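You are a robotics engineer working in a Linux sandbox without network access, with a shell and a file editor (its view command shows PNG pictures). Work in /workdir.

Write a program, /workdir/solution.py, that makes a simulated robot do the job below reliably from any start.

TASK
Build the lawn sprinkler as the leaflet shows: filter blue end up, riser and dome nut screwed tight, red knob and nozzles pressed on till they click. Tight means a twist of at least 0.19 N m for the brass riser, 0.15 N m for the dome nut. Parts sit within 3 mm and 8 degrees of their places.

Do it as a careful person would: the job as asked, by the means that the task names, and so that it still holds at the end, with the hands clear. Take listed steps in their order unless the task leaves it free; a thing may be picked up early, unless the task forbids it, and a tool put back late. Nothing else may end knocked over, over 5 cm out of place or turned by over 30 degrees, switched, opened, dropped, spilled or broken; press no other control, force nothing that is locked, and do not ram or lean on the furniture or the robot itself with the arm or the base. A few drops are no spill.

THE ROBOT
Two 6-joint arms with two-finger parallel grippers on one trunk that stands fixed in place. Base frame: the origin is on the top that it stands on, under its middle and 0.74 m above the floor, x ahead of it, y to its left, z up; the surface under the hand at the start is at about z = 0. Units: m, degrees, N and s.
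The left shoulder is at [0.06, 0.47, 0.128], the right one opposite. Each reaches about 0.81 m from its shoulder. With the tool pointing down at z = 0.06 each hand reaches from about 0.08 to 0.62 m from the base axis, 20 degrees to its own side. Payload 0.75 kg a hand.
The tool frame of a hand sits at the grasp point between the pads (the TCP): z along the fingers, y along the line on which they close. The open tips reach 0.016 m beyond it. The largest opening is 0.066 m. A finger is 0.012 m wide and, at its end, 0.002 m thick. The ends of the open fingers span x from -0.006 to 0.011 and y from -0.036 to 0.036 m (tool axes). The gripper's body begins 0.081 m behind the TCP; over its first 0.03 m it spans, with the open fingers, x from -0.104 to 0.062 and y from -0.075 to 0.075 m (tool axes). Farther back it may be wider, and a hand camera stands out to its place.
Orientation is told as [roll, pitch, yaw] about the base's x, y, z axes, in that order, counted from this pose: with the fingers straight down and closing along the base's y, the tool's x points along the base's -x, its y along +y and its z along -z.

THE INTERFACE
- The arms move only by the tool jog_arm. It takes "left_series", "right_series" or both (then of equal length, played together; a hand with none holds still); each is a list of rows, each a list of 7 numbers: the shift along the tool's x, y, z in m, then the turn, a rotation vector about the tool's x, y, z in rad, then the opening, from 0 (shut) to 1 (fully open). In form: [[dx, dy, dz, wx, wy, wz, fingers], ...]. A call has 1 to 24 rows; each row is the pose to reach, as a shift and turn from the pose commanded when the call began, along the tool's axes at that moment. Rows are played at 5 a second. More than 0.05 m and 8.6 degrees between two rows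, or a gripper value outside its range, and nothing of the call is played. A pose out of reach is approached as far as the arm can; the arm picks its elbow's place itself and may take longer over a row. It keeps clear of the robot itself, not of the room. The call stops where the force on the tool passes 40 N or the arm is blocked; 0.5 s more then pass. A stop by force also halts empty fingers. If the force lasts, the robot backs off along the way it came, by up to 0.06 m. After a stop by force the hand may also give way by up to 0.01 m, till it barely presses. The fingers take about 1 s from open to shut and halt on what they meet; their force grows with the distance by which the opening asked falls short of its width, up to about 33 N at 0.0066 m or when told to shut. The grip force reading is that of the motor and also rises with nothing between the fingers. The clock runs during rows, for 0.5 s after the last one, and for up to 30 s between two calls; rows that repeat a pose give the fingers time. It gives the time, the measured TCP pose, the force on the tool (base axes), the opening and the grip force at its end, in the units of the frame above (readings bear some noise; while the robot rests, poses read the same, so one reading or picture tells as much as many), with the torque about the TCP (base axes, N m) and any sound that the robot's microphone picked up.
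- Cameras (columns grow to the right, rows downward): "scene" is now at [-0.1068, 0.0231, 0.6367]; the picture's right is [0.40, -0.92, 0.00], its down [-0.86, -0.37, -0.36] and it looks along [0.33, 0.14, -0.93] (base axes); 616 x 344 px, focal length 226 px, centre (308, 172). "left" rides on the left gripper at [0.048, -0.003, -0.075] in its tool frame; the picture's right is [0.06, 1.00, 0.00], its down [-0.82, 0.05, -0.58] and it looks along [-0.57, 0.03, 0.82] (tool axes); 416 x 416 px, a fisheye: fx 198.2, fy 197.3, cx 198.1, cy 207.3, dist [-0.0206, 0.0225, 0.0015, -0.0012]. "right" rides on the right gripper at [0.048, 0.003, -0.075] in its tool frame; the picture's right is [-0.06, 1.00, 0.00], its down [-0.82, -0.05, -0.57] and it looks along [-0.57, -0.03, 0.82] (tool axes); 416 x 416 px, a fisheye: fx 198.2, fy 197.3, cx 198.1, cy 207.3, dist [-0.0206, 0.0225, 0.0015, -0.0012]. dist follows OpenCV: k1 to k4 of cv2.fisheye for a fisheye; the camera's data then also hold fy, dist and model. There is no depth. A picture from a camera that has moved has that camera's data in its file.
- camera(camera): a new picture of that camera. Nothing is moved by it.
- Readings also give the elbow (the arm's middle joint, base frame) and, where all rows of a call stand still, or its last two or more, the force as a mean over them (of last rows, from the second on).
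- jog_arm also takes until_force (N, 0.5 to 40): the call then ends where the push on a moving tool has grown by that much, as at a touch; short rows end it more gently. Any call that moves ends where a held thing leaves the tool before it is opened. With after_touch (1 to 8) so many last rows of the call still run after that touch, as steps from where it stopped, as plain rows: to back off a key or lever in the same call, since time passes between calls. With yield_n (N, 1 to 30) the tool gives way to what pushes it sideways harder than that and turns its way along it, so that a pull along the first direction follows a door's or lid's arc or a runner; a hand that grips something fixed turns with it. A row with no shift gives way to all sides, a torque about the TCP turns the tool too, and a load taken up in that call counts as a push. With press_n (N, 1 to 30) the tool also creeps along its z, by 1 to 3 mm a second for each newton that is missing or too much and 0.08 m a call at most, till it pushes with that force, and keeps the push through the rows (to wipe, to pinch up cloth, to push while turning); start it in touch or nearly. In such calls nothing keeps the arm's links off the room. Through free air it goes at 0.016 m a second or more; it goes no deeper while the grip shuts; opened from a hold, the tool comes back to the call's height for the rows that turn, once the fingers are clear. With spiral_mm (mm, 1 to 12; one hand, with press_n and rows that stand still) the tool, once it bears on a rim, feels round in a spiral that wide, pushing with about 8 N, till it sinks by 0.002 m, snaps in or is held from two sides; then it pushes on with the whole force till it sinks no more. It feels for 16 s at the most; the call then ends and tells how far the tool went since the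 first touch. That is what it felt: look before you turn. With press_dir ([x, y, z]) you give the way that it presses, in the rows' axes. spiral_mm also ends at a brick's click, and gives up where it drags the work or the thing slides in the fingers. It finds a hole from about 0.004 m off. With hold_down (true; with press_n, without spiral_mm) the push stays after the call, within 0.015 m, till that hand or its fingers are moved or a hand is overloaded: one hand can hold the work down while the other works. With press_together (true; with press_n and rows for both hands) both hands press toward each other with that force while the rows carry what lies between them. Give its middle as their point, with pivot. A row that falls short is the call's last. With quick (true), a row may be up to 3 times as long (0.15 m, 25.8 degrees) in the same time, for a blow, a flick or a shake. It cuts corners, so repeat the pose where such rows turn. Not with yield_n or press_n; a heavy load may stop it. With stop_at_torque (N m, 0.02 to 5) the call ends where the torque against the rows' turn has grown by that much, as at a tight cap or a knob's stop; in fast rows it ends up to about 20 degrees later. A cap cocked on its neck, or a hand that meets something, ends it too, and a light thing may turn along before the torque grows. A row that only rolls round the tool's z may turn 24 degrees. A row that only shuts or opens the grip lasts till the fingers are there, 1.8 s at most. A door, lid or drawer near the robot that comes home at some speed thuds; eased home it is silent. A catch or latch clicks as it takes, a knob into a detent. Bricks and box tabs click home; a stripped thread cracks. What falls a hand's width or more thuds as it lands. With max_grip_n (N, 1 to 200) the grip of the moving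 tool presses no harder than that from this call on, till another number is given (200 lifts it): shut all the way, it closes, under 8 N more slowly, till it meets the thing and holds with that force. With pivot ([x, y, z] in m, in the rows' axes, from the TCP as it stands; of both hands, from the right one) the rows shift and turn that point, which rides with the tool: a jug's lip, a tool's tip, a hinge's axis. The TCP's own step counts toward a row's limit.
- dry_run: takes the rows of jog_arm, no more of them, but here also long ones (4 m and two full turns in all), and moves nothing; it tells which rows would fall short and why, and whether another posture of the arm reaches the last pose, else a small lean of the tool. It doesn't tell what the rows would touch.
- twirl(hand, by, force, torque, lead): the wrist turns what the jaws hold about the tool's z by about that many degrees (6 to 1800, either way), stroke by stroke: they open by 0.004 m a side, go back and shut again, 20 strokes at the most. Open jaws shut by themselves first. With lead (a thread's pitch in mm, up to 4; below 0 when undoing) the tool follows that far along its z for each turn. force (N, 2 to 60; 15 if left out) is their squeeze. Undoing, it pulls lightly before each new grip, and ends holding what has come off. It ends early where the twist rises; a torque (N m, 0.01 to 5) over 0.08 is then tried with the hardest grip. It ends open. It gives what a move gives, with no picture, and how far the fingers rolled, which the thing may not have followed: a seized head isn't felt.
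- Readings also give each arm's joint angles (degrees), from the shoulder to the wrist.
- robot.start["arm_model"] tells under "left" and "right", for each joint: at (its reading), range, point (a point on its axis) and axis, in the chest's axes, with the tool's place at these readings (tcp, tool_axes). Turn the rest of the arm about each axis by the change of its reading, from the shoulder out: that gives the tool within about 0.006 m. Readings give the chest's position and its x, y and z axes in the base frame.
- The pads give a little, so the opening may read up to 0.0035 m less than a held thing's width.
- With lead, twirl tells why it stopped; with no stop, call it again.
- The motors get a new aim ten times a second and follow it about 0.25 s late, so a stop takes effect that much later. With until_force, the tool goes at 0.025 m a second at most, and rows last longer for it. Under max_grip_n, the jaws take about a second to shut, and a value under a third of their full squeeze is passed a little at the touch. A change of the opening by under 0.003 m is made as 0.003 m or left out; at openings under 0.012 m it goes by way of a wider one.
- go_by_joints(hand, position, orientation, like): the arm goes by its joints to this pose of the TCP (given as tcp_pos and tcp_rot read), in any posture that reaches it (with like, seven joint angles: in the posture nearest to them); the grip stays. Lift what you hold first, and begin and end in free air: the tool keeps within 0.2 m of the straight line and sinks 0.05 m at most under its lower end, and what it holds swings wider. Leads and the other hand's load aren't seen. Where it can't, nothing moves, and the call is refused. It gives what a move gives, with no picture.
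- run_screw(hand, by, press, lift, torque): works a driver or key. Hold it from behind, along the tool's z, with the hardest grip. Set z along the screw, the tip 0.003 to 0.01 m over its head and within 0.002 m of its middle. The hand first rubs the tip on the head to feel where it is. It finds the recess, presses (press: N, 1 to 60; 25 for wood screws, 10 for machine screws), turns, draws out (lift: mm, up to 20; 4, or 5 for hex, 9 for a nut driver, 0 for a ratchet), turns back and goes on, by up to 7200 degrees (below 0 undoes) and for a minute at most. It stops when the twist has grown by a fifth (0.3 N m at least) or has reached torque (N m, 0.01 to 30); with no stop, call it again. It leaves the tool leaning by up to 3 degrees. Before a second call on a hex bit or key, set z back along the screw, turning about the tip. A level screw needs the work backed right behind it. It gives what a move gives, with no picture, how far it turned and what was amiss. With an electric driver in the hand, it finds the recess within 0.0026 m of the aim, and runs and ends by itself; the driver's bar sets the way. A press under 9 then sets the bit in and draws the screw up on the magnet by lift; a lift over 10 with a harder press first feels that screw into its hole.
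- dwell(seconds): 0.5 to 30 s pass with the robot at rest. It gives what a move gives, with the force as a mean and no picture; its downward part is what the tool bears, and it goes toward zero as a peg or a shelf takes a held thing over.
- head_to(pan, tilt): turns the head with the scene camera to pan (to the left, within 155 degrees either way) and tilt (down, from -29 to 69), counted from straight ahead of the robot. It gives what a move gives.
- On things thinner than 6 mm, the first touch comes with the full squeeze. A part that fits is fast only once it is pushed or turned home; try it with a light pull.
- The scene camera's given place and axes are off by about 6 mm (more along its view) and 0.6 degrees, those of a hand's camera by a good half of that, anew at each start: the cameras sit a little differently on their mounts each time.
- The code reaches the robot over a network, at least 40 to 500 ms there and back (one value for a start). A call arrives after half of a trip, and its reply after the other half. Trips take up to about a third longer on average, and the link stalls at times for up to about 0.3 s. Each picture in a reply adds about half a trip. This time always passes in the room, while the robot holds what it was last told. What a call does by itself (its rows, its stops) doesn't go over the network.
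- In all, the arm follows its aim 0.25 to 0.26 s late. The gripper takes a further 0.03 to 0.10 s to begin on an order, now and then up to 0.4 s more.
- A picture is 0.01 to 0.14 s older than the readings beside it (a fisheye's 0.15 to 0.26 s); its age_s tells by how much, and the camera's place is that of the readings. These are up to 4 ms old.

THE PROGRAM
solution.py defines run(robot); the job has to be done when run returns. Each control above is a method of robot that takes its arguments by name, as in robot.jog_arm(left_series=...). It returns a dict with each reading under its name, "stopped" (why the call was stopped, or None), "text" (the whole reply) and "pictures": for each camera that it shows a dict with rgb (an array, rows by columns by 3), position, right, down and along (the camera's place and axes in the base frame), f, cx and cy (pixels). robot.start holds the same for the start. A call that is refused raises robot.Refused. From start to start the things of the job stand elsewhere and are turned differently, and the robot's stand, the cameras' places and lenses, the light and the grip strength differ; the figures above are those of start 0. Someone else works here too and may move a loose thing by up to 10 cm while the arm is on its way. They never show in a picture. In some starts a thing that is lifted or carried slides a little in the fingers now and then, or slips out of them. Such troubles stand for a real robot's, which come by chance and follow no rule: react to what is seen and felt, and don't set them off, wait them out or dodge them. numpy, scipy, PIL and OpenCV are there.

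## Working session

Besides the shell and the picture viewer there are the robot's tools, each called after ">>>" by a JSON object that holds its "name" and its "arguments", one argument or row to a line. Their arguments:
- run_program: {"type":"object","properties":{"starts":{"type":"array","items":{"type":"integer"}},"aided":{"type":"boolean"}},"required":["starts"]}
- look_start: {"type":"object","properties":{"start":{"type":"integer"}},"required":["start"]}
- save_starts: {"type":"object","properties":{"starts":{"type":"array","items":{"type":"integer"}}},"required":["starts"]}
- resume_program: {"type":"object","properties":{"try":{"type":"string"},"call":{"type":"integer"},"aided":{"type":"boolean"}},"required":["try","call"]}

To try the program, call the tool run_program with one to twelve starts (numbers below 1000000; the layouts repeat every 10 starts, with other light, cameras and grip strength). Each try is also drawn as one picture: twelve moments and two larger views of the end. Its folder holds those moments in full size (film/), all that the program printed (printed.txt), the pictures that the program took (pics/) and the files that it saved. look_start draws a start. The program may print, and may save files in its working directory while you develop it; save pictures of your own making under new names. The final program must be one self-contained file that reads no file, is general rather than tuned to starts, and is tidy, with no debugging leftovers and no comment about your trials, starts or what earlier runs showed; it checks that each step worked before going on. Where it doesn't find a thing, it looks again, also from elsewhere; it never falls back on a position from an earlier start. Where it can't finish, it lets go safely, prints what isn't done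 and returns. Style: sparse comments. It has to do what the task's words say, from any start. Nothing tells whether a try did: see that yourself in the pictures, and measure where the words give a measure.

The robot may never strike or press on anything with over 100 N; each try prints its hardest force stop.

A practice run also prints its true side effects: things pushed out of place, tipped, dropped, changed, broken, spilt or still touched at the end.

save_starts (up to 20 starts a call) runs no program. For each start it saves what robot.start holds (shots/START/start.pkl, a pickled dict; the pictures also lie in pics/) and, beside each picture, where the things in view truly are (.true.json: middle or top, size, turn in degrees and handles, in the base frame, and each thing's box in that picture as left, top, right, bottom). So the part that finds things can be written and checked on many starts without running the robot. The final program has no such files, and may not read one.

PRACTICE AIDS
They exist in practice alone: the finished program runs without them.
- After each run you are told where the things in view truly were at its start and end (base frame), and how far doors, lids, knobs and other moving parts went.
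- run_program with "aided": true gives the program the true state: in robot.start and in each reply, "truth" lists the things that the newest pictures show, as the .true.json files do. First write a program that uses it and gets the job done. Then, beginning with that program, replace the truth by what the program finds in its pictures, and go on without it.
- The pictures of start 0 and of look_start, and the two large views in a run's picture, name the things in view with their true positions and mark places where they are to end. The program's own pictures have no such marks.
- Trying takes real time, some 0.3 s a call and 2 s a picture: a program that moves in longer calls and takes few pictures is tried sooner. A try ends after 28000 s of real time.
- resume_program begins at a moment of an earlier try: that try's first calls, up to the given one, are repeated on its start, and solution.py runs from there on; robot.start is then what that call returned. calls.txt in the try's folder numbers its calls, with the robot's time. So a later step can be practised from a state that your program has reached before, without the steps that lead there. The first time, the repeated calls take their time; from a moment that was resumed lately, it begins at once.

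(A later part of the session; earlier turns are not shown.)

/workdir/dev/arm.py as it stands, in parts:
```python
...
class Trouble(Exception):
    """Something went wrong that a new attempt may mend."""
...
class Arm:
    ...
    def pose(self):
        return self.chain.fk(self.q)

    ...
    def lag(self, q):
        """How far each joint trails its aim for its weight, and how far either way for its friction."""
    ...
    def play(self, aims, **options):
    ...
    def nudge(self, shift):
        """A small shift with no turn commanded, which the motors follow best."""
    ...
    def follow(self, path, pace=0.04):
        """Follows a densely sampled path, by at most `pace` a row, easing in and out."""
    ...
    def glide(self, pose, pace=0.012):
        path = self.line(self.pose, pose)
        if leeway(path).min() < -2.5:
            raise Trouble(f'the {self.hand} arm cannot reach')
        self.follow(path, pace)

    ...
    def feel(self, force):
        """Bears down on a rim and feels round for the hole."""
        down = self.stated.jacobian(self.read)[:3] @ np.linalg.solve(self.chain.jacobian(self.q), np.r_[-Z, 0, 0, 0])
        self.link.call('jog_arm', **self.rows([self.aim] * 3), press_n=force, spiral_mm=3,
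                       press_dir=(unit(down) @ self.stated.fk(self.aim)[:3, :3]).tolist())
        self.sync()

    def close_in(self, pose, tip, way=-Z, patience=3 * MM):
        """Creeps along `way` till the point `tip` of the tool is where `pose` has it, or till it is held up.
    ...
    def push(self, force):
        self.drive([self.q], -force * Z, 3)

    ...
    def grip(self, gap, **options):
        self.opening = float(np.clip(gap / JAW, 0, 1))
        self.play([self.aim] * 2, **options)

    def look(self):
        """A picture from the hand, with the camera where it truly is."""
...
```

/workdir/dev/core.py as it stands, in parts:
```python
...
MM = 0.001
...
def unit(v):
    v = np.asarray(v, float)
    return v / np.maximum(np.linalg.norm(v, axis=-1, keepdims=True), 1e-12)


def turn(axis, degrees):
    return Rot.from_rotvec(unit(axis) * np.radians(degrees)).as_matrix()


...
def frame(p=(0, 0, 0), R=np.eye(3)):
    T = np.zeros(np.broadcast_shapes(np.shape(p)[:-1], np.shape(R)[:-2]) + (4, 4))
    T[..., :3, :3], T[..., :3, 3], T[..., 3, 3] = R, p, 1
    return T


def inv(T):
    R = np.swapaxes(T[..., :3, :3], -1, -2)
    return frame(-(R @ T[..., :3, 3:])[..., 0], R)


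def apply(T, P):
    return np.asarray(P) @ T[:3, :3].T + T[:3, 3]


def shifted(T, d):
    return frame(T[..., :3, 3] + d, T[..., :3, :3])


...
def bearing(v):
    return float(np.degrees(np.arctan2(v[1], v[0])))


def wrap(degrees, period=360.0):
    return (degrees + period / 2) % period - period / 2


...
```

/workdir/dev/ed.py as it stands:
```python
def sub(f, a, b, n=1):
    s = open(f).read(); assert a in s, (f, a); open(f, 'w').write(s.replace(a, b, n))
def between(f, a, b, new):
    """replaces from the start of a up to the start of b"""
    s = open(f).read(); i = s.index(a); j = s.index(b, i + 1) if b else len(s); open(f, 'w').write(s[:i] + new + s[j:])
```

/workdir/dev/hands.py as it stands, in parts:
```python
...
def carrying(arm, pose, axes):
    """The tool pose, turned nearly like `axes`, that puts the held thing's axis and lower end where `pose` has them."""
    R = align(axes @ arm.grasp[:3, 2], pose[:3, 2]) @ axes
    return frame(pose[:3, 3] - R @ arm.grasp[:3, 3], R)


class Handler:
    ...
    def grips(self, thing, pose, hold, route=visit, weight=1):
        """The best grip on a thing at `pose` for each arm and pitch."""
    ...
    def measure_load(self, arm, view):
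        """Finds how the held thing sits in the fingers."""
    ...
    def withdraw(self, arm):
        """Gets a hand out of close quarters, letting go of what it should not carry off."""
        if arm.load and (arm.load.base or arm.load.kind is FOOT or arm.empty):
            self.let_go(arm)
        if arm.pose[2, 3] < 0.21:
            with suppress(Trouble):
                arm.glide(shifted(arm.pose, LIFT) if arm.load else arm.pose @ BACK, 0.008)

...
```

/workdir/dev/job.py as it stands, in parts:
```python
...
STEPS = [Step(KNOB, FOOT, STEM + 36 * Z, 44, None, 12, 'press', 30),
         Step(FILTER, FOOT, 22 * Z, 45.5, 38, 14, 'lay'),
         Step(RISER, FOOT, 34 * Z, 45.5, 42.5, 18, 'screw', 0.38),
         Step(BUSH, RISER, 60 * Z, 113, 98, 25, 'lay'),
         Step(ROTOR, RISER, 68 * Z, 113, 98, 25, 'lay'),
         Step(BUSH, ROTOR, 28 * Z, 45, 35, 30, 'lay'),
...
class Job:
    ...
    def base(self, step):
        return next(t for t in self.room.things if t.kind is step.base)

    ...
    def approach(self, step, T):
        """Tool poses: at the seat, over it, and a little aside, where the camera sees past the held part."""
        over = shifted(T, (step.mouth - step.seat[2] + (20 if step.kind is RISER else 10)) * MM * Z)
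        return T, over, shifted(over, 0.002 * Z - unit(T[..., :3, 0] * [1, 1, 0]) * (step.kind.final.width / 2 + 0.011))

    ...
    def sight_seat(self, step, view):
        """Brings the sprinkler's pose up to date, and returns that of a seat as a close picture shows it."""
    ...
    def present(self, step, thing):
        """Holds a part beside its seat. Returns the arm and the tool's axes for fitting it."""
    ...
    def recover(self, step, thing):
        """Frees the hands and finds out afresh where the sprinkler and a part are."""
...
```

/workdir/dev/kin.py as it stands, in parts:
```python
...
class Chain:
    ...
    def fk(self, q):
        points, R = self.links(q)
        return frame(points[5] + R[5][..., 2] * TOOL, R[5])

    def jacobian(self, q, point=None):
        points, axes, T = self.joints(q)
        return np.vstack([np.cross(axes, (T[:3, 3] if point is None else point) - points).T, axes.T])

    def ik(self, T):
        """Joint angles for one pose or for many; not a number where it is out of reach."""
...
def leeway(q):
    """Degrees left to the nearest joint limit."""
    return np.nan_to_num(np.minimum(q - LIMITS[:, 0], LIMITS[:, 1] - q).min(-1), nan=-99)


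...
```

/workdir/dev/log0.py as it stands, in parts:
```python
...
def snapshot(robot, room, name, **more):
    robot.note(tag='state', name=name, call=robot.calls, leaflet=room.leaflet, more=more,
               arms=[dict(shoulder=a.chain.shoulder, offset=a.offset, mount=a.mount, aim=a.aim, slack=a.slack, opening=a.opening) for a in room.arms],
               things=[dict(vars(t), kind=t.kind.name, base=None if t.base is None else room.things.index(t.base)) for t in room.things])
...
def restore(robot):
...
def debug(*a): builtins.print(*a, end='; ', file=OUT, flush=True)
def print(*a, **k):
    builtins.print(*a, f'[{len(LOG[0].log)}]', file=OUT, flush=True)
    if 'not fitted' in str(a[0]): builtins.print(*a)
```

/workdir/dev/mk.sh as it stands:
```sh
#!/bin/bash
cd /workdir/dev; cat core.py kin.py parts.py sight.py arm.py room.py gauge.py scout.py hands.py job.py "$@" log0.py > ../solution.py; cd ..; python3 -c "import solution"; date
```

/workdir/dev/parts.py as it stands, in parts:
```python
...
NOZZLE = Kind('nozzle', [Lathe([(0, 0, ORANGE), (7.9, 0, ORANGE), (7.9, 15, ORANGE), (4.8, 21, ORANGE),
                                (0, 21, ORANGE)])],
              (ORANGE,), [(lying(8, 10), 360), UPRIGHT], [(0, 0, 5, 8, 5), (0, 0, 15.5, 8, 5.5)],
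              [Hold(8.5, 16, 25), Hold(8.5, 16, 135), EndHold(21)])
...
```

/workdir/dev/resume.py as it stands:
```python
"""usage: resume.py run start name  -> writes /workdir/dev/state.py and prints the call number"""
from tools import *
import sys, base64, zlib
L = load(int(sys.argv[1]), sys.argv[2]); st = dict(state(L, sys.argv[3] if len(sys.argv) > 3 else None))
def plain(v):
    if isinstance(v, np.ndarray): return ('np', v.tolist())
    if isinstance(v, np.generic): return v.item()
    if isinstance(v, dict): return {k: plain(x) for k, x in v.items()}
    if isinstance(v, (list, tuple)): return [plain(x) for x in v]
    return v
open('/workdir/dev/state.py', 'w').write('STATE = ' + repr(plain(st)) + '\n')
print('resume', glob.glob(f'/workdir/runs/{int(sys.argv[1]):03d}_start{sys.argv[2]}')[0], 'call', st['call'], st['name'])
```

```bash
cd /workdir/dev; export PYTHONPATH=$PYTHONPATH:.; cat tools.py; python3 nz.py 32 11 13 17 | cut -c1-330; python3 resume.py 32 17 step6; python3 resume.py 32 13 step6;  python3 resume.py 32 11 step6
```

```text
import numpy as np, cv2, pickle, glob, json
from scipy.spatial.transform import Rotation as Rot
from scipy.optimize import least_squares
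def load(run, s='*'):
    return pickle.load(open(glob.glob(f'/workdir/runs/{run:03d}_start{s}/log.pkl')[0], 'rb'))
def grid(ims, n, path='/tmp/a.png'):
    ims = list(ims)
    h = max(i.shape[0] for i in ims); w = max(i.shape[1] for i in ims)
    ims = [cv2.copyMakeBorder(i, 0, h - i.shape[0], 0, w - i.shape[1], cv2.BORDER_CONSTANT) for i in ims]
    while len(ims) % n: ims.append(ims[0] * 0)
    g = np.vstack([np.hstack(ims[i:i + n]) for i in range(0, len(ims), n)])
    cv2.imwrite(path, g[:, :, ::-1])
def up(im, k): return cv2.resize(np.ascontiguousarray(im), None, fx=k, fy=k, interpolation=cv2.INTER_CUBIC)
from core import *
def draw(view, items, k=4, box=None, idx=None, reach=None, flip=True, all_edges=False):
    im = up(view.rgb.astype(np.uint8), k)
    for i in (range(len(items)) if idx is None else idx):
        if not any(s.traced for s in items[i][0]): continue
        P, px, nrm, col = outline(view, items, i)
        for q in px: cv2.circle(im, tuple(np.round(((q + 0.5) * k - 0.5) * 16).astype(int)), 14, (255, 0, 255), -1, cv2.LINE_AA, 4)
        if reach and len(px):
            off, w = find_edges(view, px, nrm, col, reach)
            for q, ww in zip(px + off[:, None] * nrm, w):
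                if ww > 0.15: cv2.circle(im, tuple(np.round(((q + 0.5) * k - 0.5) * 16).astype(int)), 10, (0, 255, 255), -1, cv2.LINE_AA, 4)
    if box: im = im[box[1] * k:box[3] * k, box[0] * k:box[2] * k]
    return im[::-1, ::-1] if flip else im
def devfit(views, make, x0, reaches=(12, 8, 5, 3, 2, 2), prior=None, scale=None, verbose=False):
    """make(x) -> for each view a list of items. Geometry may depend on x: residual = distance of edge points to new outline."""
    from scipy.spatial import cKDTree
    x = np.array(x0, float)
    for reach in reaches:
        obs = []
        for v, items in zip(views, make(x)):
            for i in range(len(items)):
                if not any(s.traced for s in items[i][0]): continue
                P, px, nrm, col = outline(v, items, i)
                if len(px) == 0: continue
                off, w = find_edges(v, px, nrm, col, reach)
                ok = w > 0.15
                obs.append((views.index(v), i, px[ok], nrm[ok], off[ok], w[ok], P[ok], items[i]))
        def raw(v, item):
            solids, T = item; P = []; D = []
            for s in solids:
                if s.traced:
                    A = T @ s.T; p, d = s.contour(inv(A)[:3, 3], 2.0 * np.linalg.norm(apply(A, s.centre)) / v.f[0]); P.append(apply(A, p)); D.append(d @ A[:3, :3].T)
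            return np.vstack(P), np.vstack(D)
        def res(y):
            M = make(y); out = []
            for vi, i, px, nrm, off, w, P0, _ in obs:
                P, D = raw(views[vi], M[vi][i])
                j = cKDTree(P).query(P0)[1]
                Q = P[j] + D[j] * ((P0 - P[j]) * D[j]).sum(1, keepdims=True)
                out.append(((views[vi].project(Q) - px) * nrm).sum(1) - off)
            return np.concatenate(out)
        r0 = res(x); W = np.concatenate([o[5] for o in obs])
        J = np.column_stack([np.clip((res(x + np.eye(len(x))[k] * 0.02) - r0) / 0.02, -8, 8) for k in range(len(x))])
        dx = np.zeros(len(x)); pw = np.full(len(x), 1e-3) if prior is None else 1 / np.array(prior, float) ** 2
        for it in range(8):
            r = r0 + J @ dx; c = max(0.35, reach / (2 + 2 * it))
            w = W / (1 + (r / c) ** 2)
            H = J.T @ (J * w[:, None]) / 0.5 + np.diag(pw)
            dx = -np.linalg.solve(H, J.T @ (w * r0) / 0.5 + pw * (x - x0))
        x = x + dx
        if verbose: print(reach, len(r), np.median(np.abs(r)).round(3))
    return x, np.sqrt(np.diag(np.linalg.inv(H))), np.median(np.abs(r))
def mt(x): return frame(np.array(x[:3]) * MM, Rot.from_rotvec(np.radians(x[3:6])).as_matrix())
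np.set_printoptions(precision=2, suppress=True, linewidth=180)
for _f in ('kin','parts','sight','arm','room','gauge','scout','hands','job'): exec(open(f'/workdir/dev/{_f}.py').read())
CH = {'left': Chain([0.06, 0.47, 0.128], -1), 'right': Chain([0.06, -0.47, 0.128], 1)}
PAL = np.array([[0,0,0],[0,255,0],[255,255,0],[255,0,0],[255,130,0],[0,80,255],[255,255,255],[150,60,160],[30,30,70],[0,0,0]], float)
def classes(v): return (v.colour @ PAL).clip(0, 255).astype(np.uint8)
def start(s): return pickle.load(open(f'/workdir/shots/{s}/start.pkl', 'rb'))
def plot(series, w=420, h=300, title=''):
    im = np.full((h, w, 3), 255, np.uint8); allv = np.concatenate([np.asarray(s) for s in series]); lo, hi = allv.min() - 1e-3, allv.max() + 1e-3
    for s, c in zip(series, [(200, 0, 0), (0, 0, 220), (0, 150, 0), (150, 0, 150), (0, 0, 0), (200, 150, 0)]):
        P = np.column_stack([10 + np.arange(len(s)) * (w - 20) / (len(s) - 1), h - 10 - (np.asarray(s) - lo) / (hi - lo) * (h - 35)]).astype(np.int32)
        cv2.polylines(im, [P], False, c, 1, cv2.LINE_AA)
        for p in P: cv2.circle(im, tuple(map(int, p)), 2, c, -1)
    cv2.putText(im, f'{title} range {hi - lo:.2f}', (5, 15), 0, 0.5, (0, 0, 0)); return im
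KINDS = {k.name: k for k in (FOOT, KNOB, FILTER, RISER, BUSH, ROTOR, NUT, NOZZLE, BOARD)}
class FakeLink:
    def __init__(s, L): s.reading = L[0][2]; s.robot = s; s.L = L
    def note(s, **k): pass
def state(L, name=None):
    return [kw for n, kw, r in L if n == 'note' and kw.get('tag') == 'state' and name in (None, kw['name'])][-1]
def arms_of(L, st=None):
    st = st or state(L); link = FakeLink(L); out = {}
    for hand, d in zip(('left', 'right'), st['arms']):
        a = Arm.__new__(Arm); side = 1 if hand == 'left' else -1
        a.link, a.hand, a.stated = link, hand, CH[hand]; a.chain = Chain(d['shoulder'], -side); a.offset, a.mount, a.load, a.opening = d['offset'], d['mount'], None, 1.0
        out[hand] = a
    return out
def view_at(L, arms, i):
    """The hand view of log entry i (a camera call)."""
    a = arms[L[i][1]['camera']]
    a.link.reading = next(r for n, kw, r in L[i::-1] if n not in ('note', 'camera'))
    a.link.picture = lambda c: View(L[i][2]['pictures'][c])
    v = a.look(); v.tool = a.pose; v.gap = a.gap
    return v
def crop(view, point, half, k, items=None, reach=None):
    c = view.project(apply(inv(view.pose), point)).round().astype(int)
    c = np.clip(c, half, 416 - half)
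    return draw(view, items or [], k, (c[0] - half, c[1] - half, c[0] + half, c[1] + half), idx=[0] if items else [], reach=reach)
== 11
1274 |r69 t34 z137 3/4/0 F11,1 |r69 t34 z136 3/4/0 F13,0 |r69 t35 z132 3/4/0 F17,0* |r69 t35 z133 3/4/0 F6,1
1420 |r69 t34 z141 1/3/0 F4,-6 |r69 t33 z141 1/4/0 F8,-5 |r69 t34 z141 1/4/0 F11,-1 |r69 t33 z140 2/4/0 F18,-5 |r69 t32 z140 8/4/0 F22,-4
1477 |r67 t-31 z141 3/4/0 F8,-2 |r67 t-29 z141 2/4/0 F9,0 |r67 t-30 z140 3/4/0 F17,-6 |r59 t14 z112 45/0/0 F2,-0
1591 |r67 t30 z141 1/3/0 F5,-4 |r67 t31 z141 1/3/0 F3,2 |r67 t31 z141 1/4/0 F13,-3 |r67 t31 z140 1/4/0 F16,-0 |r68 t30 z140 6/4/0 F25,-5 |r67 t30 z141 6/3/0 F1,-4
1650 |r66 t31 z141 3/3/0 F3,-3 |r66 t30 z141 3/4/0 F7,-2 |r66 t30 z140 3/4/0 F15,-7 |r65 t31 z140 4/4/0 F20,-6 |r65 t31 z140 5/4/0 F22,-3
1686 |r67 t-33 z141 1/3/0 F5,-7 |r67 t-34 z141 1/4/0 F10,-7 |r67 t-34 z141 1/4/0 F13,-5 |r66 t-33 z140 8/4/0 F18,-3 |r63 t-29 z135 46/4/0 F23,-5 |r63 t-28 z139 47/2/0 F2,-7
1796 |r66 t-28 z142 2/3/0 F2,1 |r65 t-29 z141 1/3/0 F6,-3 |r64 t-27 z140 3/4/0 F13,-5 |r59 t-18 z128 41/4/0 F9,-1
1834 |r66 t-25 z140 11/3/0 F8,-4 |r65 t-27 z140 12/4/0 F12,-4 |r66 t-25 z140 13/4/0 F17,-2 |r65 t-24 z139 19/4/0 F21,2 |r61 t-20 z132 37/4/0 F23,1 |r61 t-20 z134 37/3/0 F2,-4
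1903 |r66 t-33 z142 33/4/0 F11,1 |r66 t-33 z142 34/4/0 F16,3 |r65 t-34 z141 35/4/0 F25,1 |r65 t-33 z141 36/4/0 F26,3
1943 |r78 t31 z138 17/4/0 F20,0 |r79 t32 z137 24/4/0 F28,3 |r81 t33 z140 23/1/0 F-2,2
1976 |r70 t32 z141 4/3/0 F5,-1 |r70 t32 z141 4/4/0 F12,1 |r69 t33 z140 4/4/0 F18,-0 |r71 t33 z140 7/4/0 F21,-1 |r71 t32 z139 7/4/0 F28,-1 |r71 t33 z141 7/3/0 F3,2
2073 |r68 t-32 z141 1/3/0 F5,-2 |r68 t-32 z141 1/4/0 F12,-1 |r68 t-32 z141 1/4/0 F14,-0 |r68 t-32 z140 3/4/0 F20,-1 |r69 t-31 z140 5/4/0 F25,-0 |r68 t-31 z141 5/3/0 F1,-0
2132 |r68 t30 z141 1/3/0 F10,-0 |r68 t30 z141 2/4/0 F14,0 |r68 t29 z140 4/4/0 F19,0 |r65 t24 z136 34/4/0 F18,1 |r65 t23 z135 37/4/0 F32,-1 |r65 t23 z136 37/3/0 F5,-0
2239 |r68 t30 z141 2/3/0 F2,-0 |r68 t30 z141 2/3/0 F10,-3 |r69 t29 z141 2/4/0 F14,-3 |r68 t29 z141 2/4/0 F18,-2 |r68 t29 z140 3/4/0 F25,-4 |r67 t29 z141 3/3/0 F1,-1
2277 |r68 t35 z139 3/3/0 F6,-6 |r68 t35 z138 3/4/0 F9,-4 |r69 t35 z133 2/4/0 F8,-3* |r68 t35 z134 2/3/0 F2,-2
2410 |r68 t-32 z141 1/3/0 F8,-3 |r68 t-32 z141 1/4/0 F13,-3 |r68 t-31 z141 2/4/0 F16,-2 |r68 t-30 z140 3/4/0 F22,-3 |r67 t-31 z140 3/4/0 F25,-4 |r67 t-31 z141 4/3/0 F3,-1
2467 |r68 t-35 z139 3/3/0 F8,-3 |r68 t-35 z137 4/4/0 F13,-4 |r68 t-35 z133 3/4/0 F15,-4* |r68 t-34 z134 4/3/0 F6,-2
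== 13
1384 |r70 t-36 z139 1/3/0 F5,-1 |r69 t-35 z138 1/3/0 F6,-1 |r69 t-35 z133 1/3/0 F11,-0* |r69 t35 z134 1/3/0 F2,0
1502 |r68 t35 z140 2/3/0 F3,-2 |r68 t36 z139 2/3/0 F5,3 |r68 t36 z137 2/3/0 F12,-2 |r68 t35 z133 1/4/0 F15,0* |r68 t-35 z135 2/2/0 F-2,4
1672 |r68 t34 z142 1/3/0 F4,1 |r69 t34 z141 1/3/0 F9,-2 |r68 t34 z141 1/4/0 F17,1 |r68 t32 z139 16/4/0 F19,1 |r69 t29 z136 41/4/0 F22,1 |r69 t28 z137 42/3/0 F3,1
1709 |r68 t-34 z142 19/4/0 F15,-4 |r68 t-35 z142 19/4/0 F20,-2 |r72 t22 z110 51/0/0 F2,0
1813 |r67 t-28 z141 0/3/0 F0,0 |r68 t-29 z141 0/4/0 F5,0 |r67 t-29 z140 0/4/0 F15,1 |r67 t-29 z140 1/4/0 F19,0 |r68 t-28 z140 3/4/0 F23,1 |r67 t-28 z141 3/3/0 F1,1
1849 |r69 t-35 z141 2/3/0 F1,0 |r69 t-35 z139 1/3/0 F5,1 |r69 t-35 z136 1/4/0 F12,0 |r69 t-35 z132 1/4/0 F17,-0* |r69 t-35 z134 1/3/0 F2,-0
== 17
1196 |r68 t33 z141 2/3/0 F8,-0 |r68 t34 z141 2/4/0 F12,-1 |r68 t34 z141 2/4/0 F19,-2 |r65 t33 z137 24/4/0 F15,-1 |r65 t34 z136 23/4/0 F32,-3 |r64 t33 z138 23/3/0 F5,1
1234 |r67 t-32 z141 3/3/0 F8,2 |r67 t-31 z140 4/4/0 F15,-1 |r68 t-31 z140 9/4/0 F19,-1 |r68 t-31 z139 9/4/0 F26,2 |r68 t-31 z139 9/4/0 F32,2 |r68 t-31 z140 9/3/0 F6,1
1274 |r66 t-31 z141 4/3/0 F7,2 |r67 t-31 z140 4/4/0 F13,-0 |r68 t-32 z140 5/4/0 F17,2 |r68 t-30 z139 6/4/0 F25,0 |r68 t-30 z139 6/4/0 F27,2 |r68 t-30 z140 6/4/0 F6,1
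1314 |r69 t-35 z141 2/4/0 F9,-3 |r69 t-35 z141 2/4/0 F11,-0 |r69 t-35 z140 2/4/0 F16,-0 |r69 t-35 z140 2/4/0 F22,-0 |r69 t-35 z140 2/4/0 F29,-2 |r69 t-35 z141 2/3/0 F3,0
1352 |r68 t35 z142 2/3/0 F3,1 |r68 t-35 z141 2/3/0 F10,-1 |r68 t-35 z141 2/4/0 F14,-2 |r68 t-35 z140 2/4/0 F22,-2 |r68 t-35 z140 1/4/0 F28,-4 |r68 t-35 z141 2/3/0 F4,0
1439 |r67 t29 z141 2/3/0 F6,-2 |r67 t29 z141 2/3/0 F10,-2 |r63 t25 z137 31/4/0 F11,1 |r56 t9 z112 46/0/0 F1,2
1621 |r69 t32 z141 1/3/0 F9,-0 |r69 t32 z141 1/4/0 F14,-1 |r70 t32 z140 4/4/0 F19,-2 |r69 t33 z140 4/4/0 F19,-2 |r70 t32 z139 5/4/0 F30,-1 |r71 t31 z141 5/3/0 F5,-0
1672 |r69 t-35 z142 1/3/0 F6,-1 |r69 t-35 z141 2/4/0 F14,-1 |r69 t-34 z140 2/4/0 F20,-2 |r69 t-35 z140 2/4/0 F27,-3 |r69 t-35 z139 2/4/0 F34,-3 |r70 t-36 z141 2/3/0 F7,0
1710 |r69 t-35 z142 1/3/0 F6,-2 |r70 t36 z141 1/4/0 F14,-2 |r69 t-35 z140 1/4/0 F20,-2 |r69 t-35 z140 1/4/0 F28,-2 |r69 t-35 z139 2/4/0 F34,-2 |r69 t35 z141 2/3/0 F5,-0
1748 |r69 t-33 z142 1/3/0 F7,-0 |r69 t-33 z141 1/4/0 F13,-2 |r69 t-31 z141 1/4/0 F20,-0 |r69 t-31 z140 2/4/0 F27,0 |r69 t-31 z139 3/4/0 F34,-2 |r69 t-32 z141 3/3/0 F6,2
1786 |r67 t33 z142 2/3/0 F7,-1 |r67 t33 z141 2/4/0 F14,-2 |r68 t33 z140 2/4/0 F20,-1 |r68 t33 z140 2/4/0 F27,-2 |r68 t32 z140 2/5/0 F36,-2 |r68 t33 z142 2/3/0 F4,1
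resume /workdir/runs/032_start17 call 657 step6
resume /workdir/runs/032_start13 call 776 step6
resume /workdir/runs/032_start11 call 701 step6
```

```bash
cd /workdir/runs; sed -E 's/\([0-9, .-]+\) ?//g; s/ +/ /g' 032_start17/debug.txt | cut -c1-900 | tail -12; ls 032_start17; wc -l 032_start17/calls.txt
```

```text
spin [8 8 8 8 8 8 3 7 7 8 8 8]; take nozzle l 90 0.6; set [16. 28.] ; take nozzle l 45 1.9; set [21. 3.] up; take nozzle r -10 1.3; gate [-0.3 -0.5]; left [0.8 1. 3.9]; 6 [0.8 1. 3.9] 0; 12 [0.7 1. 3.6] 0; 18 [0.9 1.3 2.8] 0; 24 [ 0.1 -1.5 -8.3] 0; 30 [-0.3 -1.6 -9.5] 0; gate [-0.3 -0.2]; left [1.3 1.7 4. ]; 6 [1.4 1.7 4.1] 0; 12 [1.5 2. 2.8] 0; 18 [0.3 2.1 0.7] 0; 24 [-0.5 2.1 -0.7] 0; 30 [-1.1 2. -1.1] 0; gate [-0.3 -0.6]; left [1.4 1.4 2.9]; 6 [1.5 1.4 3. ] 0; 12 [2.1 1.9 2.6] 0; 18 [1.9 1.9 1.2] 0; 24 [2.4 2.3 0.9] 0; 30 [2.3 2.3 0.7] 0; gate [-0.4 0.1]; left [0.1 0.4 3.4]; 6 [0.4 0.5 3.3] 0; 12 [0.1 0.4 3.2] 0; 18 [-0.1 0.5 2.7] 0; 24 [-0.1 0.5 2.4] 0; 30 [0.2 0.7 1.9] 0; gate [ 0. -0.1]; left [-1.6 2.6 4.3]; 6 [-2.1 2.5 4.3] 0; 12 [-2.5 2.3 3.7] 0; 18 [-2.5 2.4 3.3] 0; 24 [-2.7 2.2 3. ] 0; 30 [-2.8 2.2 2.6] 0; the nozzle does not go on [1360]
set [ 21. -21.] up; spin [8 8 8 8 8 8 3 7 7 7 8 8]; take nozzle r -5 0.8; gate [-0.1 0.3]; left [1. 1.1 3.9]; 6 [1.3 1.2 3.8] 0; 12 [1.3 1.3 3.5] 0; 18 [ 4. -2. -2.4] 0; 24 [ 3.7 -11.1 -28.2] 0; 30 [ -5.6 -15.4 -54.4] 0; the right arm cannot reach [1452]
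there is no place for the nozzle [1461]
there is no place for the nozzle [1470]
there is no place for the nozzle [1479]
set [ 17. -21.] up; the right arm was held up: out of reach [1492]
there is no place for the nozzle [1506]
there is no place for the nozzle [1517]
there is no place for the nozzle [1528]
set [ 17. -28.] up; spin [8 8 8 8 8 8 4 8 8 8 8 8]; take nozzle r -17 1.2; gate [-0.2 -0.2]; left [0.7 2.3 4.3]; 6 [1. 2.7 4.2] 0; 12 [0.9 2.8 3.9] 0; 18 [0.4 3. 2.9] 0; 24 [-0.4 0.6 -5.3] 0; 30 [ -1.2 -0.8 -10.3] 0; gate [ 0.1 -0.2]; left [-1.3 1.1 5.6]; 6 [-1.5 0.8 5.1] 0; 12 [-1.8 0.4 3.8] 0; 18 [-2.2 0.2 3.4] 0; 24 [-2.5 -0. 2.9] 0; 30 [-2.4 0.3 2.3] 0; gate [-0.5 -0.1]; left [-1.7 2. 5.4]; 6 [-2.2 2.3 4.7] 0; 12 [-2.1 2.8 3.7] 0; 18 [-2. 2.7 3.1] 0; 24 [-2.6 2.3 2.5] 0; 30 [-2.5 2.5 2.1] 0; gate [0.4 0.3]; left [0.8 1.2 4.7]; 6 [0.7 1.1 4.3] 0; 12 [0.7 1. 3.6] 0; 18 [0.5 0.8 2.8] 0; 24 [0.3 0.8 2.1] 0; 30 [0.6 1.1 1.7] 0; gate [-0.4 -0.4]; left [0.1 1.1 4.7]; 6 [0. 1.1 4.2] 0; 12 [0. 1.1 3.1] 0; 18 [-0.1 1.1 2.6] 0; 24 [-0.6 0.7 2.2] 0; 30 [-0.8 0.6 1.8] 0; the nozzle does not go on [1794]
the nozzle was not fitted; not fitted: nozzle, nozzle, nozzle [1794]
set [ 14. -21.] up; 
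calls.txt
debug.txt
film
film.png
log.pkl
pics
printed.txt
solution.py
1094 032_start17/calls.txt
```

```bash
cd /workdir/dev; export PYTHONPATH=$PYTHONPATH:.; python3 - <<'E'
from ed import *
between('arm.py', '    def nudge(self, shift):', '    def follow(', '''    def nudge(self, shift, rows=1):
        """A small shift with no turn commanded, which the motors follow best."""
        drag = 0.8 * self.lag(self.read)[1]
        gain = np.degrees(np.linalg.inv(self.stated.jacobian(self.aim))[:, :3])
        effect = np.radians(self.chain.jacobian(self.q)[:3])
        slack, steps = np.clip(self.slack, -drag, drag), []
        for part in np.linspace(0, shift, rows + 1)[1:]:
            step = part
            for _ in range(40):
                moved = slack + gain @ step - np.clip(slack + gain @ step, -drag, drag)
                step = step + 0.7 * (part - effect @ moved)
            steps.append(step)
        aims = self.stated.ik(shifted(self.stated.fk(self.aim), np.array(steps + [step])))
        if leeway(aims).min() < -3:
            raise Trouble(f'the {self.hand} arm cannot reach')
        self.slack = np.clip(slack + aims[-1] - self.aim, -drag, drag)
        self.play(aims)

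''')
E
grep -h "nozzle r\|nozzle l" ../runs/032_start13/debug.txt ../runs/032_start11/debug.txt | grep -o "gate [^g]* 1;" | cut -c1-250
python3 resume.py 32 17 step6
cat > e13.py <<'E'
def tinfo(robot, arm):
    last = {}
    for n, kw, r in robot.log[-400:]:
        T = r.get('truth') or []
        for t in (T if isinstance(T, list) else T['things']): last[t['name']] = t
    tcp = arm.pose[:3, 3]
    t = min((t for t in last.values() if 'nozzle' in t['name']), key=lambda t: np.linalg.norm(t['centre'] - tcp))
    ro, nut = last['sprinkler rotor'], last['dome nut']
    d = (np.array(t['centre']) - nut['centre']) * 1000
    return f"r{np.hypot(*d[:2]):.0f} t{np.radians(wrap(bearing(d) - ro['yaw'] - 30, 60)) * 68:.0f} z{t['centre'][2] * 1000:.0f} {t['tilt']}/{ro['tilt']} y{ro['yaw']}"

def main(robot):
    link, room, scout, more = restore(robot)
    job = Job(link, room, scout); step = STEPS[7]
    loose = [t for t in room.things if t.kind is NOZZLE]
    thing = min(loose, key=lambda t: min([grip.cost for hold in t.kind.holds[:1] for grip in job.hands.grips(t, t.pose, hold).values()] + [99]))
    job.recover(step, thing)
    arm, axes = job.present(step, thing)
    snapshot(robot, room, 'presented', axes=axes, hand=arm.hand)
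    trials(robot, job, step, arm, axes)

def trials(robot, job, step, arm, axes):
    link = job.link
    for method, dr, dt, lean in TRIALS:
      try:
        view = arm.look(); job.hands.measure_load(arm, view)
        seat = job.sight_seat(step, view); tip = arm.grasp[:3, 3]
        out = unit((seat[:3, 3] - job.foot.pose[:3, 3]) * [1, 1, 0]); side = np.cross(Z, out); B = np.array([out, side, Z])
        def at(): return ' '.join(f'{v:.1f}' for v in B @ (apply(arm.pose, tip) - seat[:3, 3]) / MM)
        debug(method, dr, dt, lean, tinfo(robot, arm), f'R{np.linalg.norm((seat - job.foot.pose)[:2, 3]) / MM:.1f} y.r{abs(axes[:, 1] @ out):.1f}')
        aim = frame(seat[:3, 3] + (dr * out + dt * side) * MM, turn(side, lean))
        T = carrying(arm, aim, axes); gate = shifted(T, 10.3 * MM * Z)
        for _ in range(3):
            arm.glide(shifted(gate, 0.013 * Z), 0.008)
            arm.close_in(gate, tip, patience=0.008)
            if np.linalg.norm((apply(arm.pose, tip) - aim[:3, 3])[:2]) < 0.7 * MM: break
        debug('gate', at())
        arm.nudge(aim[:3, 3] + 2.5 * MM * Z - apply(arm.pose, tip), 6); debug('down', at(), tinfo(robot, arm))
        if method == 'spiral':
            arm.feel(8); debug('felt', at())
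        if method == 'slide':
            arm.nudge(-1.5 * MM * Z); arm.nudge(4 * MM * out, 6); debug('slid', at())
        arm.push(5); arm.push(10); debug('10N', at(), tinfo(robot, arm))
        arm.push(0)
        for T in job.approach(step, carrying(arm, job.seat(step), axes))[1:]: arm.glide(T, 0.008)
        print(link.clicks)
        if link.clicks: break
      except Trouble as t:
        print(t)
        if arm.empty: break
        arm.glide(job.approach(step, carrying(arm, job.seat(step), axes))[2], 0.008)
TRIALS = [('plain', 0.5, 0, 0)] * 4 + [('spiral', 0.5, t, 0) for t in (0, 1.5, -1.5, 0)] + [('slide', -1, t, -4) for t in (0, 1.2, -1.2, 0)]
E
./mk.sh state.py e13.py
```

```text
gate [ 0.  -0.5]; left [-0.5 -0.9  1.3]; 6 [-0.1 -1.2  1.2] 0; 12 [-2.   1.  -0.6] 0; 18 [-3.6  3.7 -5.5] 1;
gate [-0.4  0.1]; left [1.  0.  3.8]; 6 [0.8 0.1 3.4] 0; 12 [1.3 0.9 1.8] 0; 18 [ 1.5  0.9 -0.5] 0; 24 [ 1.9  1.8 -4.6] 1;
gate [-0.1 -0.1]; left [1.3 1.5 3.2]; 6 [1.1 1.8 2.8] 0; 12 [0.5 2.2 1.1] 0; 18 [ 0.5  2.4 -1.9] 0; 24 [-0.   2.9 -6.3] 1;
gate [-0.6  0. ]; left [-0.9 -2.1  0.4]; 6 [-1.  -2.2  0.1] 0; 12 [-0.8 -2.  -0.6] 0; 18 [-0.9 -1.6 -4.6] 1;
gate [-0.2  0.4]; left [-1.3 -1.5  3.9]; 6 [-1.7 -1.5  3.7] 0; 12 [-2.1 -1.6  2.5] 0; 18 [-4.2 -1.  -2.4] 1;
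gate [0.1 0.1]; left [2.4 0.5 3.1]; 6 [2.4 0.5 3. ] 0; 12 [2.  1.3 0.6] 0; 18 [ 1.9  2.9 -3.3] 1;
resume /workdir/runs/032_start17 call 657 step6
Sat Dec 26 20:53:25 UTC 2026
```

>>> {"name": "resume_program", "arguments": {
  "try": "032_start17",
  "call": 657,
  "aided": true
}}

```text
start 17: the program ran to its end; ended at 1433 s after 156 calls; force stops 0; side effects: sp jet2 is still touched; picture: runs/033_start17/film.png
truly, at the start (base frame, m): sprinkler foot middle [0.302, -0.095, 0.023], turned 24.0 degrees; water filter middle [0.163, -0.352, 0.018], turned 169.0 degrees; nylon bush middle [0.219, -0.385, 0.018], turned 84.0 degrees; nylon bush middle [0.225, -0.335, 0.018], turned 84.0 degrees; sprinkler rotor middle [0.068, 0.188, 0.016], turned 74.0 degrees; brass riser middle [0.076, -0.098, 0.013], turned 77.0 degrees; spray nozzle middle [0.219, 0.138, 0.008], turned -140.0 degrees; spray nozzle middle [0.127, 0.073, 0.008], turned 66.0 degrees; spray nozzle middle [0.203, 0.298, 0.008], turned 24.0 degrees; dome nut middle [0.252, -0.472, 0.012], turned 35.0 degrees; flow knob middle [0.299, -0.384, 0.008], turned 164.0 degrees; parts board middle [0.225, -0.333, 0.01], turned 84.0 degrees
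truly, at the end (base frame, m): sprinkler foot middle [0.302, -0.095, 0.023], turned 24.0 degrees; sprinkler rotor middle [0.273, -0.118, 0.118], turned 145.0 degrees; brass riser middle [0.283, -0.104, 0.091], turned -53.0 degrees; spray nozzle middle [0.219, 0.138, 0.008], turned -140.0 degrees; spray nozzle middle [0.127, 0.073, 0.008], turned 66.0 degrees; spray nozzle middle [0.27, -0.051, 0.158], turned -3.0 degrees; dome nut middle [0.283, -0.104, 0.151], turned -105.0 degrees; flow knob middle [0.34, -0.079, 0.044], turned 164.0 degrees; parts board middle [0.225, -0.334, 0.01], turned 84.0 degrees; leaflet middle [-0.157, -0.066, 0.133], turned 90.0 degrees
```

```bash
cd /workdir/runs; cat 033_start17/debug.txt; tail -3 033_start17/printed.txt
```

```text
take nozzle l 90 0.6; set [16. 28.] ; take nozzle l 45 1.9; set [28.  3.] up; take nozzle r -10 0.9; plain 0.5 0 0 r53 t-14 z157 1/0 y147.0 R68.4 y.r0.6; gate 0.5 0.0 9.3; down 1.1 -0.8 4.1 r68 t-0 z140 2/3 y147.0; 10N 1.2 -0.3 2.6 r68 t-0 z139 2/3 y147.0; 0 [152]
plain 0.5 0 0 r54 t-11 z157 1/0 y145.0 R67.5 y.r0.6; gate 0.6 0.4 9.8; down 0.7 -1.4 4.4 r67 t7 z141 1/3 y139.0; 10N 0.7 -1.7 3.9 r68 t6 z141 1/4 y139.0; 0 [180]
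plain 0.5 0 0 r54 t-7 z157 1/0 y139.0 R67.4 y.r0.7; gate 0.3 0.3 9.7; down 1.5 -0.8 4.9 r67 t-2 z142 1/3 y140.0; 10N 1.6 -1.2 3.8 r68 t-2 z141 1/4 y140.0; 0 [208]
plain 0.5 0 0 r56 t-18 z157 0/0 y140.0 R67.4 y.r0.7; gate 0.6 -0.3 10.6; down 0.5 0.0 5.3 r67 t-7 z142 2/3 y146.0; 10N 0.5 0.2 4.9 r67 t-7 z141 2/3 y146.0; 0 [236]
spiral 0.5 0 0 r55 t-22 z157 1/0 y145.0 R67.4 y.r0.6; gate 0.8 0.1 10.0; down 1.7 0.1 3.8 r68 t1 z141 1/3 y145.0; felt 1.6 -4.7 -2.7; 10N 1.8 -5.2 -3.7 r69 t0 z133 2/3 y141.0; 1 [268]
```

```bash
cd /workdir/dev; export PYTHONPATH=$PYTHONPATH:.; python3 - <<'E'
from ed import *
between('e13.py', 'def main(robot):', 'def trials(', '''def main(robot):
    link, room, scout, more = restore(robot)
    job = Job(link, room, scout)
    for step in STEPS[7:]:
        loose = [t for t in room.things if t.kind is NOZZLE and not t.fitted]
        thing = min(loose, key=lambda t: min([grip.cost for hold in t.kind.holds[:1] for grip in job.hands.grips(t, t.pose, hold).values()] + [99]))
        arm, axes = job.present(step, thing); link.clicks = 0
        trials(robot, job, step, arm, axes)
        if not link.clicks: return
        thing.base = job.base(step); thing.pose = arm.pose @ arm.grasp; job.hands.withdraw(arm)
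        thing.pose, thing.fitted = job.seat(step), True

''')
sub('e13.py', "    for method, dr, dt, lean in TRIALS:\n", "    while TRIALS:\n      method, dr, dt, lean = TRIALS.pop(0)\n")
sub('e13.py', "arm.feel(8); debug('felt', at())", "t0 = link.reading['time_s']; arm.feel(3); r = next(r for n, kw, r in robot.log[::-1] if 'spiral_mm' in kw); debug('felt', at(), tinfo(robot, arm), round(r['time_s'] - t0), r['stopped'], r['text'][:r['text'].find('time_s')][:150])")
sub('e13.py', "arm.push(5); arm.push(10); debug('10N', at(), tinfo(robot, arm))", "arm.push(4); arm.push(8); debug('8N', at(), tinfo(robot, arm))")
between('e13.py', 'TRIALS = ', None, "TRIALS = [('spiral', r, t, 0) for r, t in ((0.5, 2), (0.5, -2), (2.5, 0), (-1.5, 0), (0.5, 0), (0.5, 0), (0.5, 1), (0.5, -1))] + [('slide', -1, t, -4) for t in (0, 1.2, -1.2, 0)]\n")
E
./mk.sh state.py e13.py
```

```text
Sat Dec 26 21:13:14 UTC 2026
```

>>> {"name": "resume_program", "arguments": {
  "try": "032_start17",
  "call": 657,
  "aided": true
}}

```text
start 17: the program ran to its end; ended at 1703 s after 295 calls; force stops 0; side effects: sp jet2 is still touched; picture: runs/034_start17/film.png
truly, at the start (base frame, m): sprinkler foot middle [0.302, -0.095, 0.023], turned 24.0 degrees; water filter middle [0.163, -0.352, 0.018], turned 169.0 degrees; nylon bush middle [0.219, -0.385, 0.018], turned 84.0 degrees; nylon bush middle [0.225, -0.335, 0.018], turned 84.0 degrees; sprinkler rotor middle [0.068, 0.188, 0.016], turned 74.0 degrees; brass riser middle [0.076, -0.098, 0.013], turned 77.0 degrees; spray nozzle middle [0.219, 0.138, 0.008], turned -140.0 degrees; spray nozzle middle [0.127, 0.073, 0.008], turned 66.0 degrees; spray nozzle middle [0.203, 0.298, 0.008], turned 24.0 degrees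; dome nut middle [0.252, -0.472, 0.012], turned 35.0 degrees; flow knob middle [0.299, -0.384, 0.008], turned 164.0 degrees; parts board middle [0.225, -0.333, 0.01], turned 84.0 degrees
truly, at the end (base frame, m): sprinkler foot middle [0.302, -0.095, 0.023], turned 24.0 degrees; nylon bush middle [0.283, -0.104, 0.134], turned -31.0 degrees; sprinkler rotor middle [0.266, -0.109, 0.118], turned 106.0 degrees; brass riser middle [0.283, -0.103, 0.091], turned -53.0 degrees; spray nozzle middle [0.219, 0.138, 0.008], turned -140.0 degrees; spray nozzle middle [0.127, 0.073, 0.008], turned 66.0 degrees; spray nozzle middle [0.321, -0.048, 0.158], turned -6.0 degrees; dome nut middle [0.283, -0.103, 0.151], turned -105.0 degrees; flow knob middle [0.34, -0.078, 0.044], turned 164.0 degrees; parts board middle [0.225, -0.334, 0.01], turned 84.0 degrees
```

```bash
cd /workdir/runs; cat 034_start17/debug.txt; tail -3 034_start17/printed.txt
```

```text
take nozzle l 90 0.6; set [16. 28.] ; take nozzle l 45 1.9; set [28.  3.] up; take nozzle r -10 0.9; spiral 0.5 2 0 r53 t-13 z158 0/0 y147.0 R68.4 y.r0.6; gate 0.2 2.5 10.4; down 1.1 0.9 5.1 r68 t-4 z142 3/3 y152.0; felt -3.5 -0.9 5.7 r64 t-6 z142 3/3 y152.0 17 None ; 8N -3.1 -1.2 5.5 r65 t-6 z142 3/3 y152.0; 0 [134]
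spiral 0.5 -2 0 r54 t-19 z157 2/0 y152.0 R67.2 y.r0.5; gate 0.3 -1.5 9.1; down 1.4 -3.2 5.0 r68 t-2 z142 3/3 y152.0; felt 2.0 -3.4 4.8 r69 t-2 z142 4/3 y151.0 17 None ; 8N 1.9 -3.8 4.8 r69 t-2 z142 4/3 y151.0; 0 [164]
spiral 2.5 0 0 r52 t-10 z156 3/0 y151.0 R67.3 y.r0.5; gate 2.8 0.1 10.2; down 1.7 -1.2 4.1 r69 t0 z141 3/3 y151.0; felt 2.0 -0.7 1.4 r68 t1 z139 2/3 y151.0 17 None ; 8N 2.1 -1.2 1.0 r69 t0 z139 3/3 y151.0; 0 [194]
spiral -1.5 0 0 r52 t-10 z159 3/0 y151.0 R67.4 y.r0.5; gate -1.7 -0.1 9.5; down -1.5 -0.7 3.9 r66 t1 z142 3/3 y150.0; felt 11.1 8.7 1.8 r78 t6 z139 3/0 y153.0 13 None ; 8N 9.6 8.1 -1.3 r78 t5 z136 3/0 y153.0; 0 [228]
spiral 0.5 0 0 r53 t-13 z158 3/0 y152.0 R67.3 y.r0.5; gate 0.4 -0.2 10.3; down 0.7 -0.5 3.8 r68 t9 z142 3/3 y144.0; felt 6.5 -5.5 -6.2 r73 t13 z132 8/3 y137.0 15 stopped in row 3 (right hand): it sank and bears again, or is held from two sides; the commanded pose is now the measured one ; 8N 6.5 -6.1 -6.4 r73 t13 z132 8/4 y137.0; 0 [258]
spiral 0.5 0 0 r52 t5 z160 8/0 y137.0 R67.4 y.r0.7; gate 0.8 -0.3 10.0; down 0.8 -0.3 3.7 r68 t8 z142 4/2 y130.0; felt -13.1 -7.1 -4.1 r54 t7 z134 5/3 y125.0 11 stopped in row 3 (right hand): it sank and bears again, or is held from two sides; the commanded pose is now the measured one ; 8N -12.9 -7.4 -4.2 r54 t6 z134 5/3 y125.0; 0 [288]
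spiral 0.5 1 0 r55 t-2 z159 5/0 y125.0 R67.3 y.r0.8; gate 0.8 1.0 9.3; down 0.8 0.7 4.2 r67 t-3 z142 7/3 y128.0; felt -10.1 -4.5 4.2 r56 t-6 z142 3/0 y125.0 10 None ; 8N -12.7 -5.2 1.3 r54 t-6 z139 4/0 y125.0; 0 [320]
spiral 0.5 -1 0 r59 t-19 z157 3/0 y125.0 R67.6 y.r0.8; gate 0.6 -0.6 9.7; down 1.0 -1.2 4.5 r67 t9 z142 2/3 y117.0; felt -5.6 0.1 -2.9 r61 t14 z134 2/3 y114.0 8 stopped in row 3 (right hand): it sank and bears again, or is held from two sides; the commanded pose is now the measured one ; 8N -5.7 -1.2 -3.5 r61 t13 z134 2/3 y114.0; 0 [350]
slide -1 0 -4 r59 t-3 z158 2/0 y113.0 R67.4 y.r0.9; gate -1.4 -0.2 10.2; down -0.2 -0.1 4.0 r65 t9 z141 6/3 y106.0; slid 2.3 -1.5 4.5; 8N 2.6 -1.7 3.5 r69 t10 z141 6/4 y104.0; 0 [378]
slide -1 1.2 -4 r62 t-5 z158 1/0 y103.0 R67.6 y.r1.0; gate -0.8 1.1 10.7; down -1.5 2.0 3.8 r64 t2 z141 6/4 y103.0; slid 1.4 1.4 3.2; 8N 1.3 0.9 1.9 r68 t-0 z139 7/4 y104.0; 0 [412]
slide -1 -1.2 -4 r67 t-22 z158 2/0 y106.0 R68.2 y.r1.0; gate -0.9 -0.8 9.5; down -0.1 -0.8 5.1 r66 t5 z141 6/3 y101.0; slid 2.1 -1.7 5.3; 8N 2.3 -1.4 4.9 r69 t5 z141 6/3 y100.0; 0 [442]
slide -1 0 -4 r64 t-14 z157 1/0 y101.0 R67.4 y.r1.0; gate -0.9 -0.1 10.0; down -1.0 0.3 4.8 r66 t-8 z141 5/4 y107.0; slid 0.9 -0.5 4.9; 8N 1.0 -0.7 4.8 r67 t-7 z141 5/4 y106.0; 0 [491]
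```

```bash
cd /workdir/dev; export PYTHONPATH=$PYTHONPATH:.; python3 - <<'E'
from ed import *
sub('e13.py', "            arm.nudge(-1.5 * MM * Z); arm.nudge(4 * MM * out, 6); debug('slid', at())", """            arm.push(5); debug('5N', at()); z0 = apply(arm.pose, tip)[2]
            for _ in range(14):
                arm.nudge((0.7 * out - 0.1 * Z) * MM); p = B @ (apply(arm.pose, tip) - seat[:3, 3]) / MM
                debug(f'{p[0]:.1f},{p[2]:.1f}')
                if p[0] > 3.5 or z0 - apply(arm.pose, tip)[2] > 1.3 * MM: break
            debug(at(), tinfo(robot, arm))""")
sub('e13.py', "arm.push(4); arm.push(8); debug('8N'", "arm.push(9); debug('9N'")
sub('e13.py', "aim[:3, 3] + 2.5 * MM * Z - apply(arm.pose, tip), 6)", "aim[:3, 3] + 3.5 * MM * Z - apply(arm.pose, tip), 4)")
between('e13.py', 'TRIALS = ', None, "TRIALS = [('slide', -2.5, t, 0) for t in (0, 0.7, -0.7, 1.4, -1.4, 0, 0.7, -0.7, 0)]\n")
E
./mk.sh state.py e13.py
```

```text
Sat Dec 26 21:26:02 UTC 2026
```

>>> {"name": "resume_program", "arguments": {
  "try": "032_start17",
  "call": 657,
  "aided": true
}}

```text
start 17: the program ran to its end; ended at 1642 s after 352 calls; force stops 0; side effects: sp jet2 is still touched; picture: runs/035_start17/film.png
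truly, at the start (base frame, m): sprinkler foot middle [0.302, -0.095, 0.023], turned 24.0 degrees; water filter middle [0.163, -0.352, 0.018], turned 169.0 degrees; nylon bush middle [0.219, -0.385, 0.018], turned 84.0 degrees; nylon bush middle [0.225, -0.335, 0.018], turned 84.0 degrees; sprinkler rotor middle [0.068, 0.188, 0.016], turned 74.0 degrees; brass riser middle [0.076, -0.098, 0.013], turned 77.0 degrees; spray nozzle middle [0.219, 0.138, 0.008], turned -140.0 degrees; spray nozzle middle [0.127, 0.073, 0.008], turned 66.0 degrees; spray nozzle middle [0.203, 0.298, 0.008], turned 24.0 degrees; dome nut middle [0.252, -0.472, 0.012], turned 35.0 degrees; flow knob middle [0.299, -0.384, 0.008], turned 164.0 degrees; parts board middle [0.225, -0.333, 0.01], turned 84.0 degrees
truly, at the end (base frame, m): sprinkler foot middle [0.302, -0.094, 0.023], turned 24.0 degrees; nylon bush middle [0.283, -0.103, 0.134], turned -20.0 degrees; sprinkler rotor middle [0.267, -0.111, 0.118], turned 117.0 degrees; brass riser middle [0.283, -0.103, 0.091], turned -53.0 degrees; spray nozzle middle [0.219, 0.138, 0.008], turned -140.0 degrees; spray nozzle middle [0.127, 0.073, 0.008], turned 66.0 degrees; spray nozzle middle [0.301, -0.046, 0.156], turned -6.0 degrees; dome nut middle [0.283, -0.103, 0.151], turned -105.0 degrees; flow knob middle [0.34, -0.078, 0.044], turned 164.0 degrees; parts board middle [0.225, -0.334, 0.01], turned 84.0 degrees
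```

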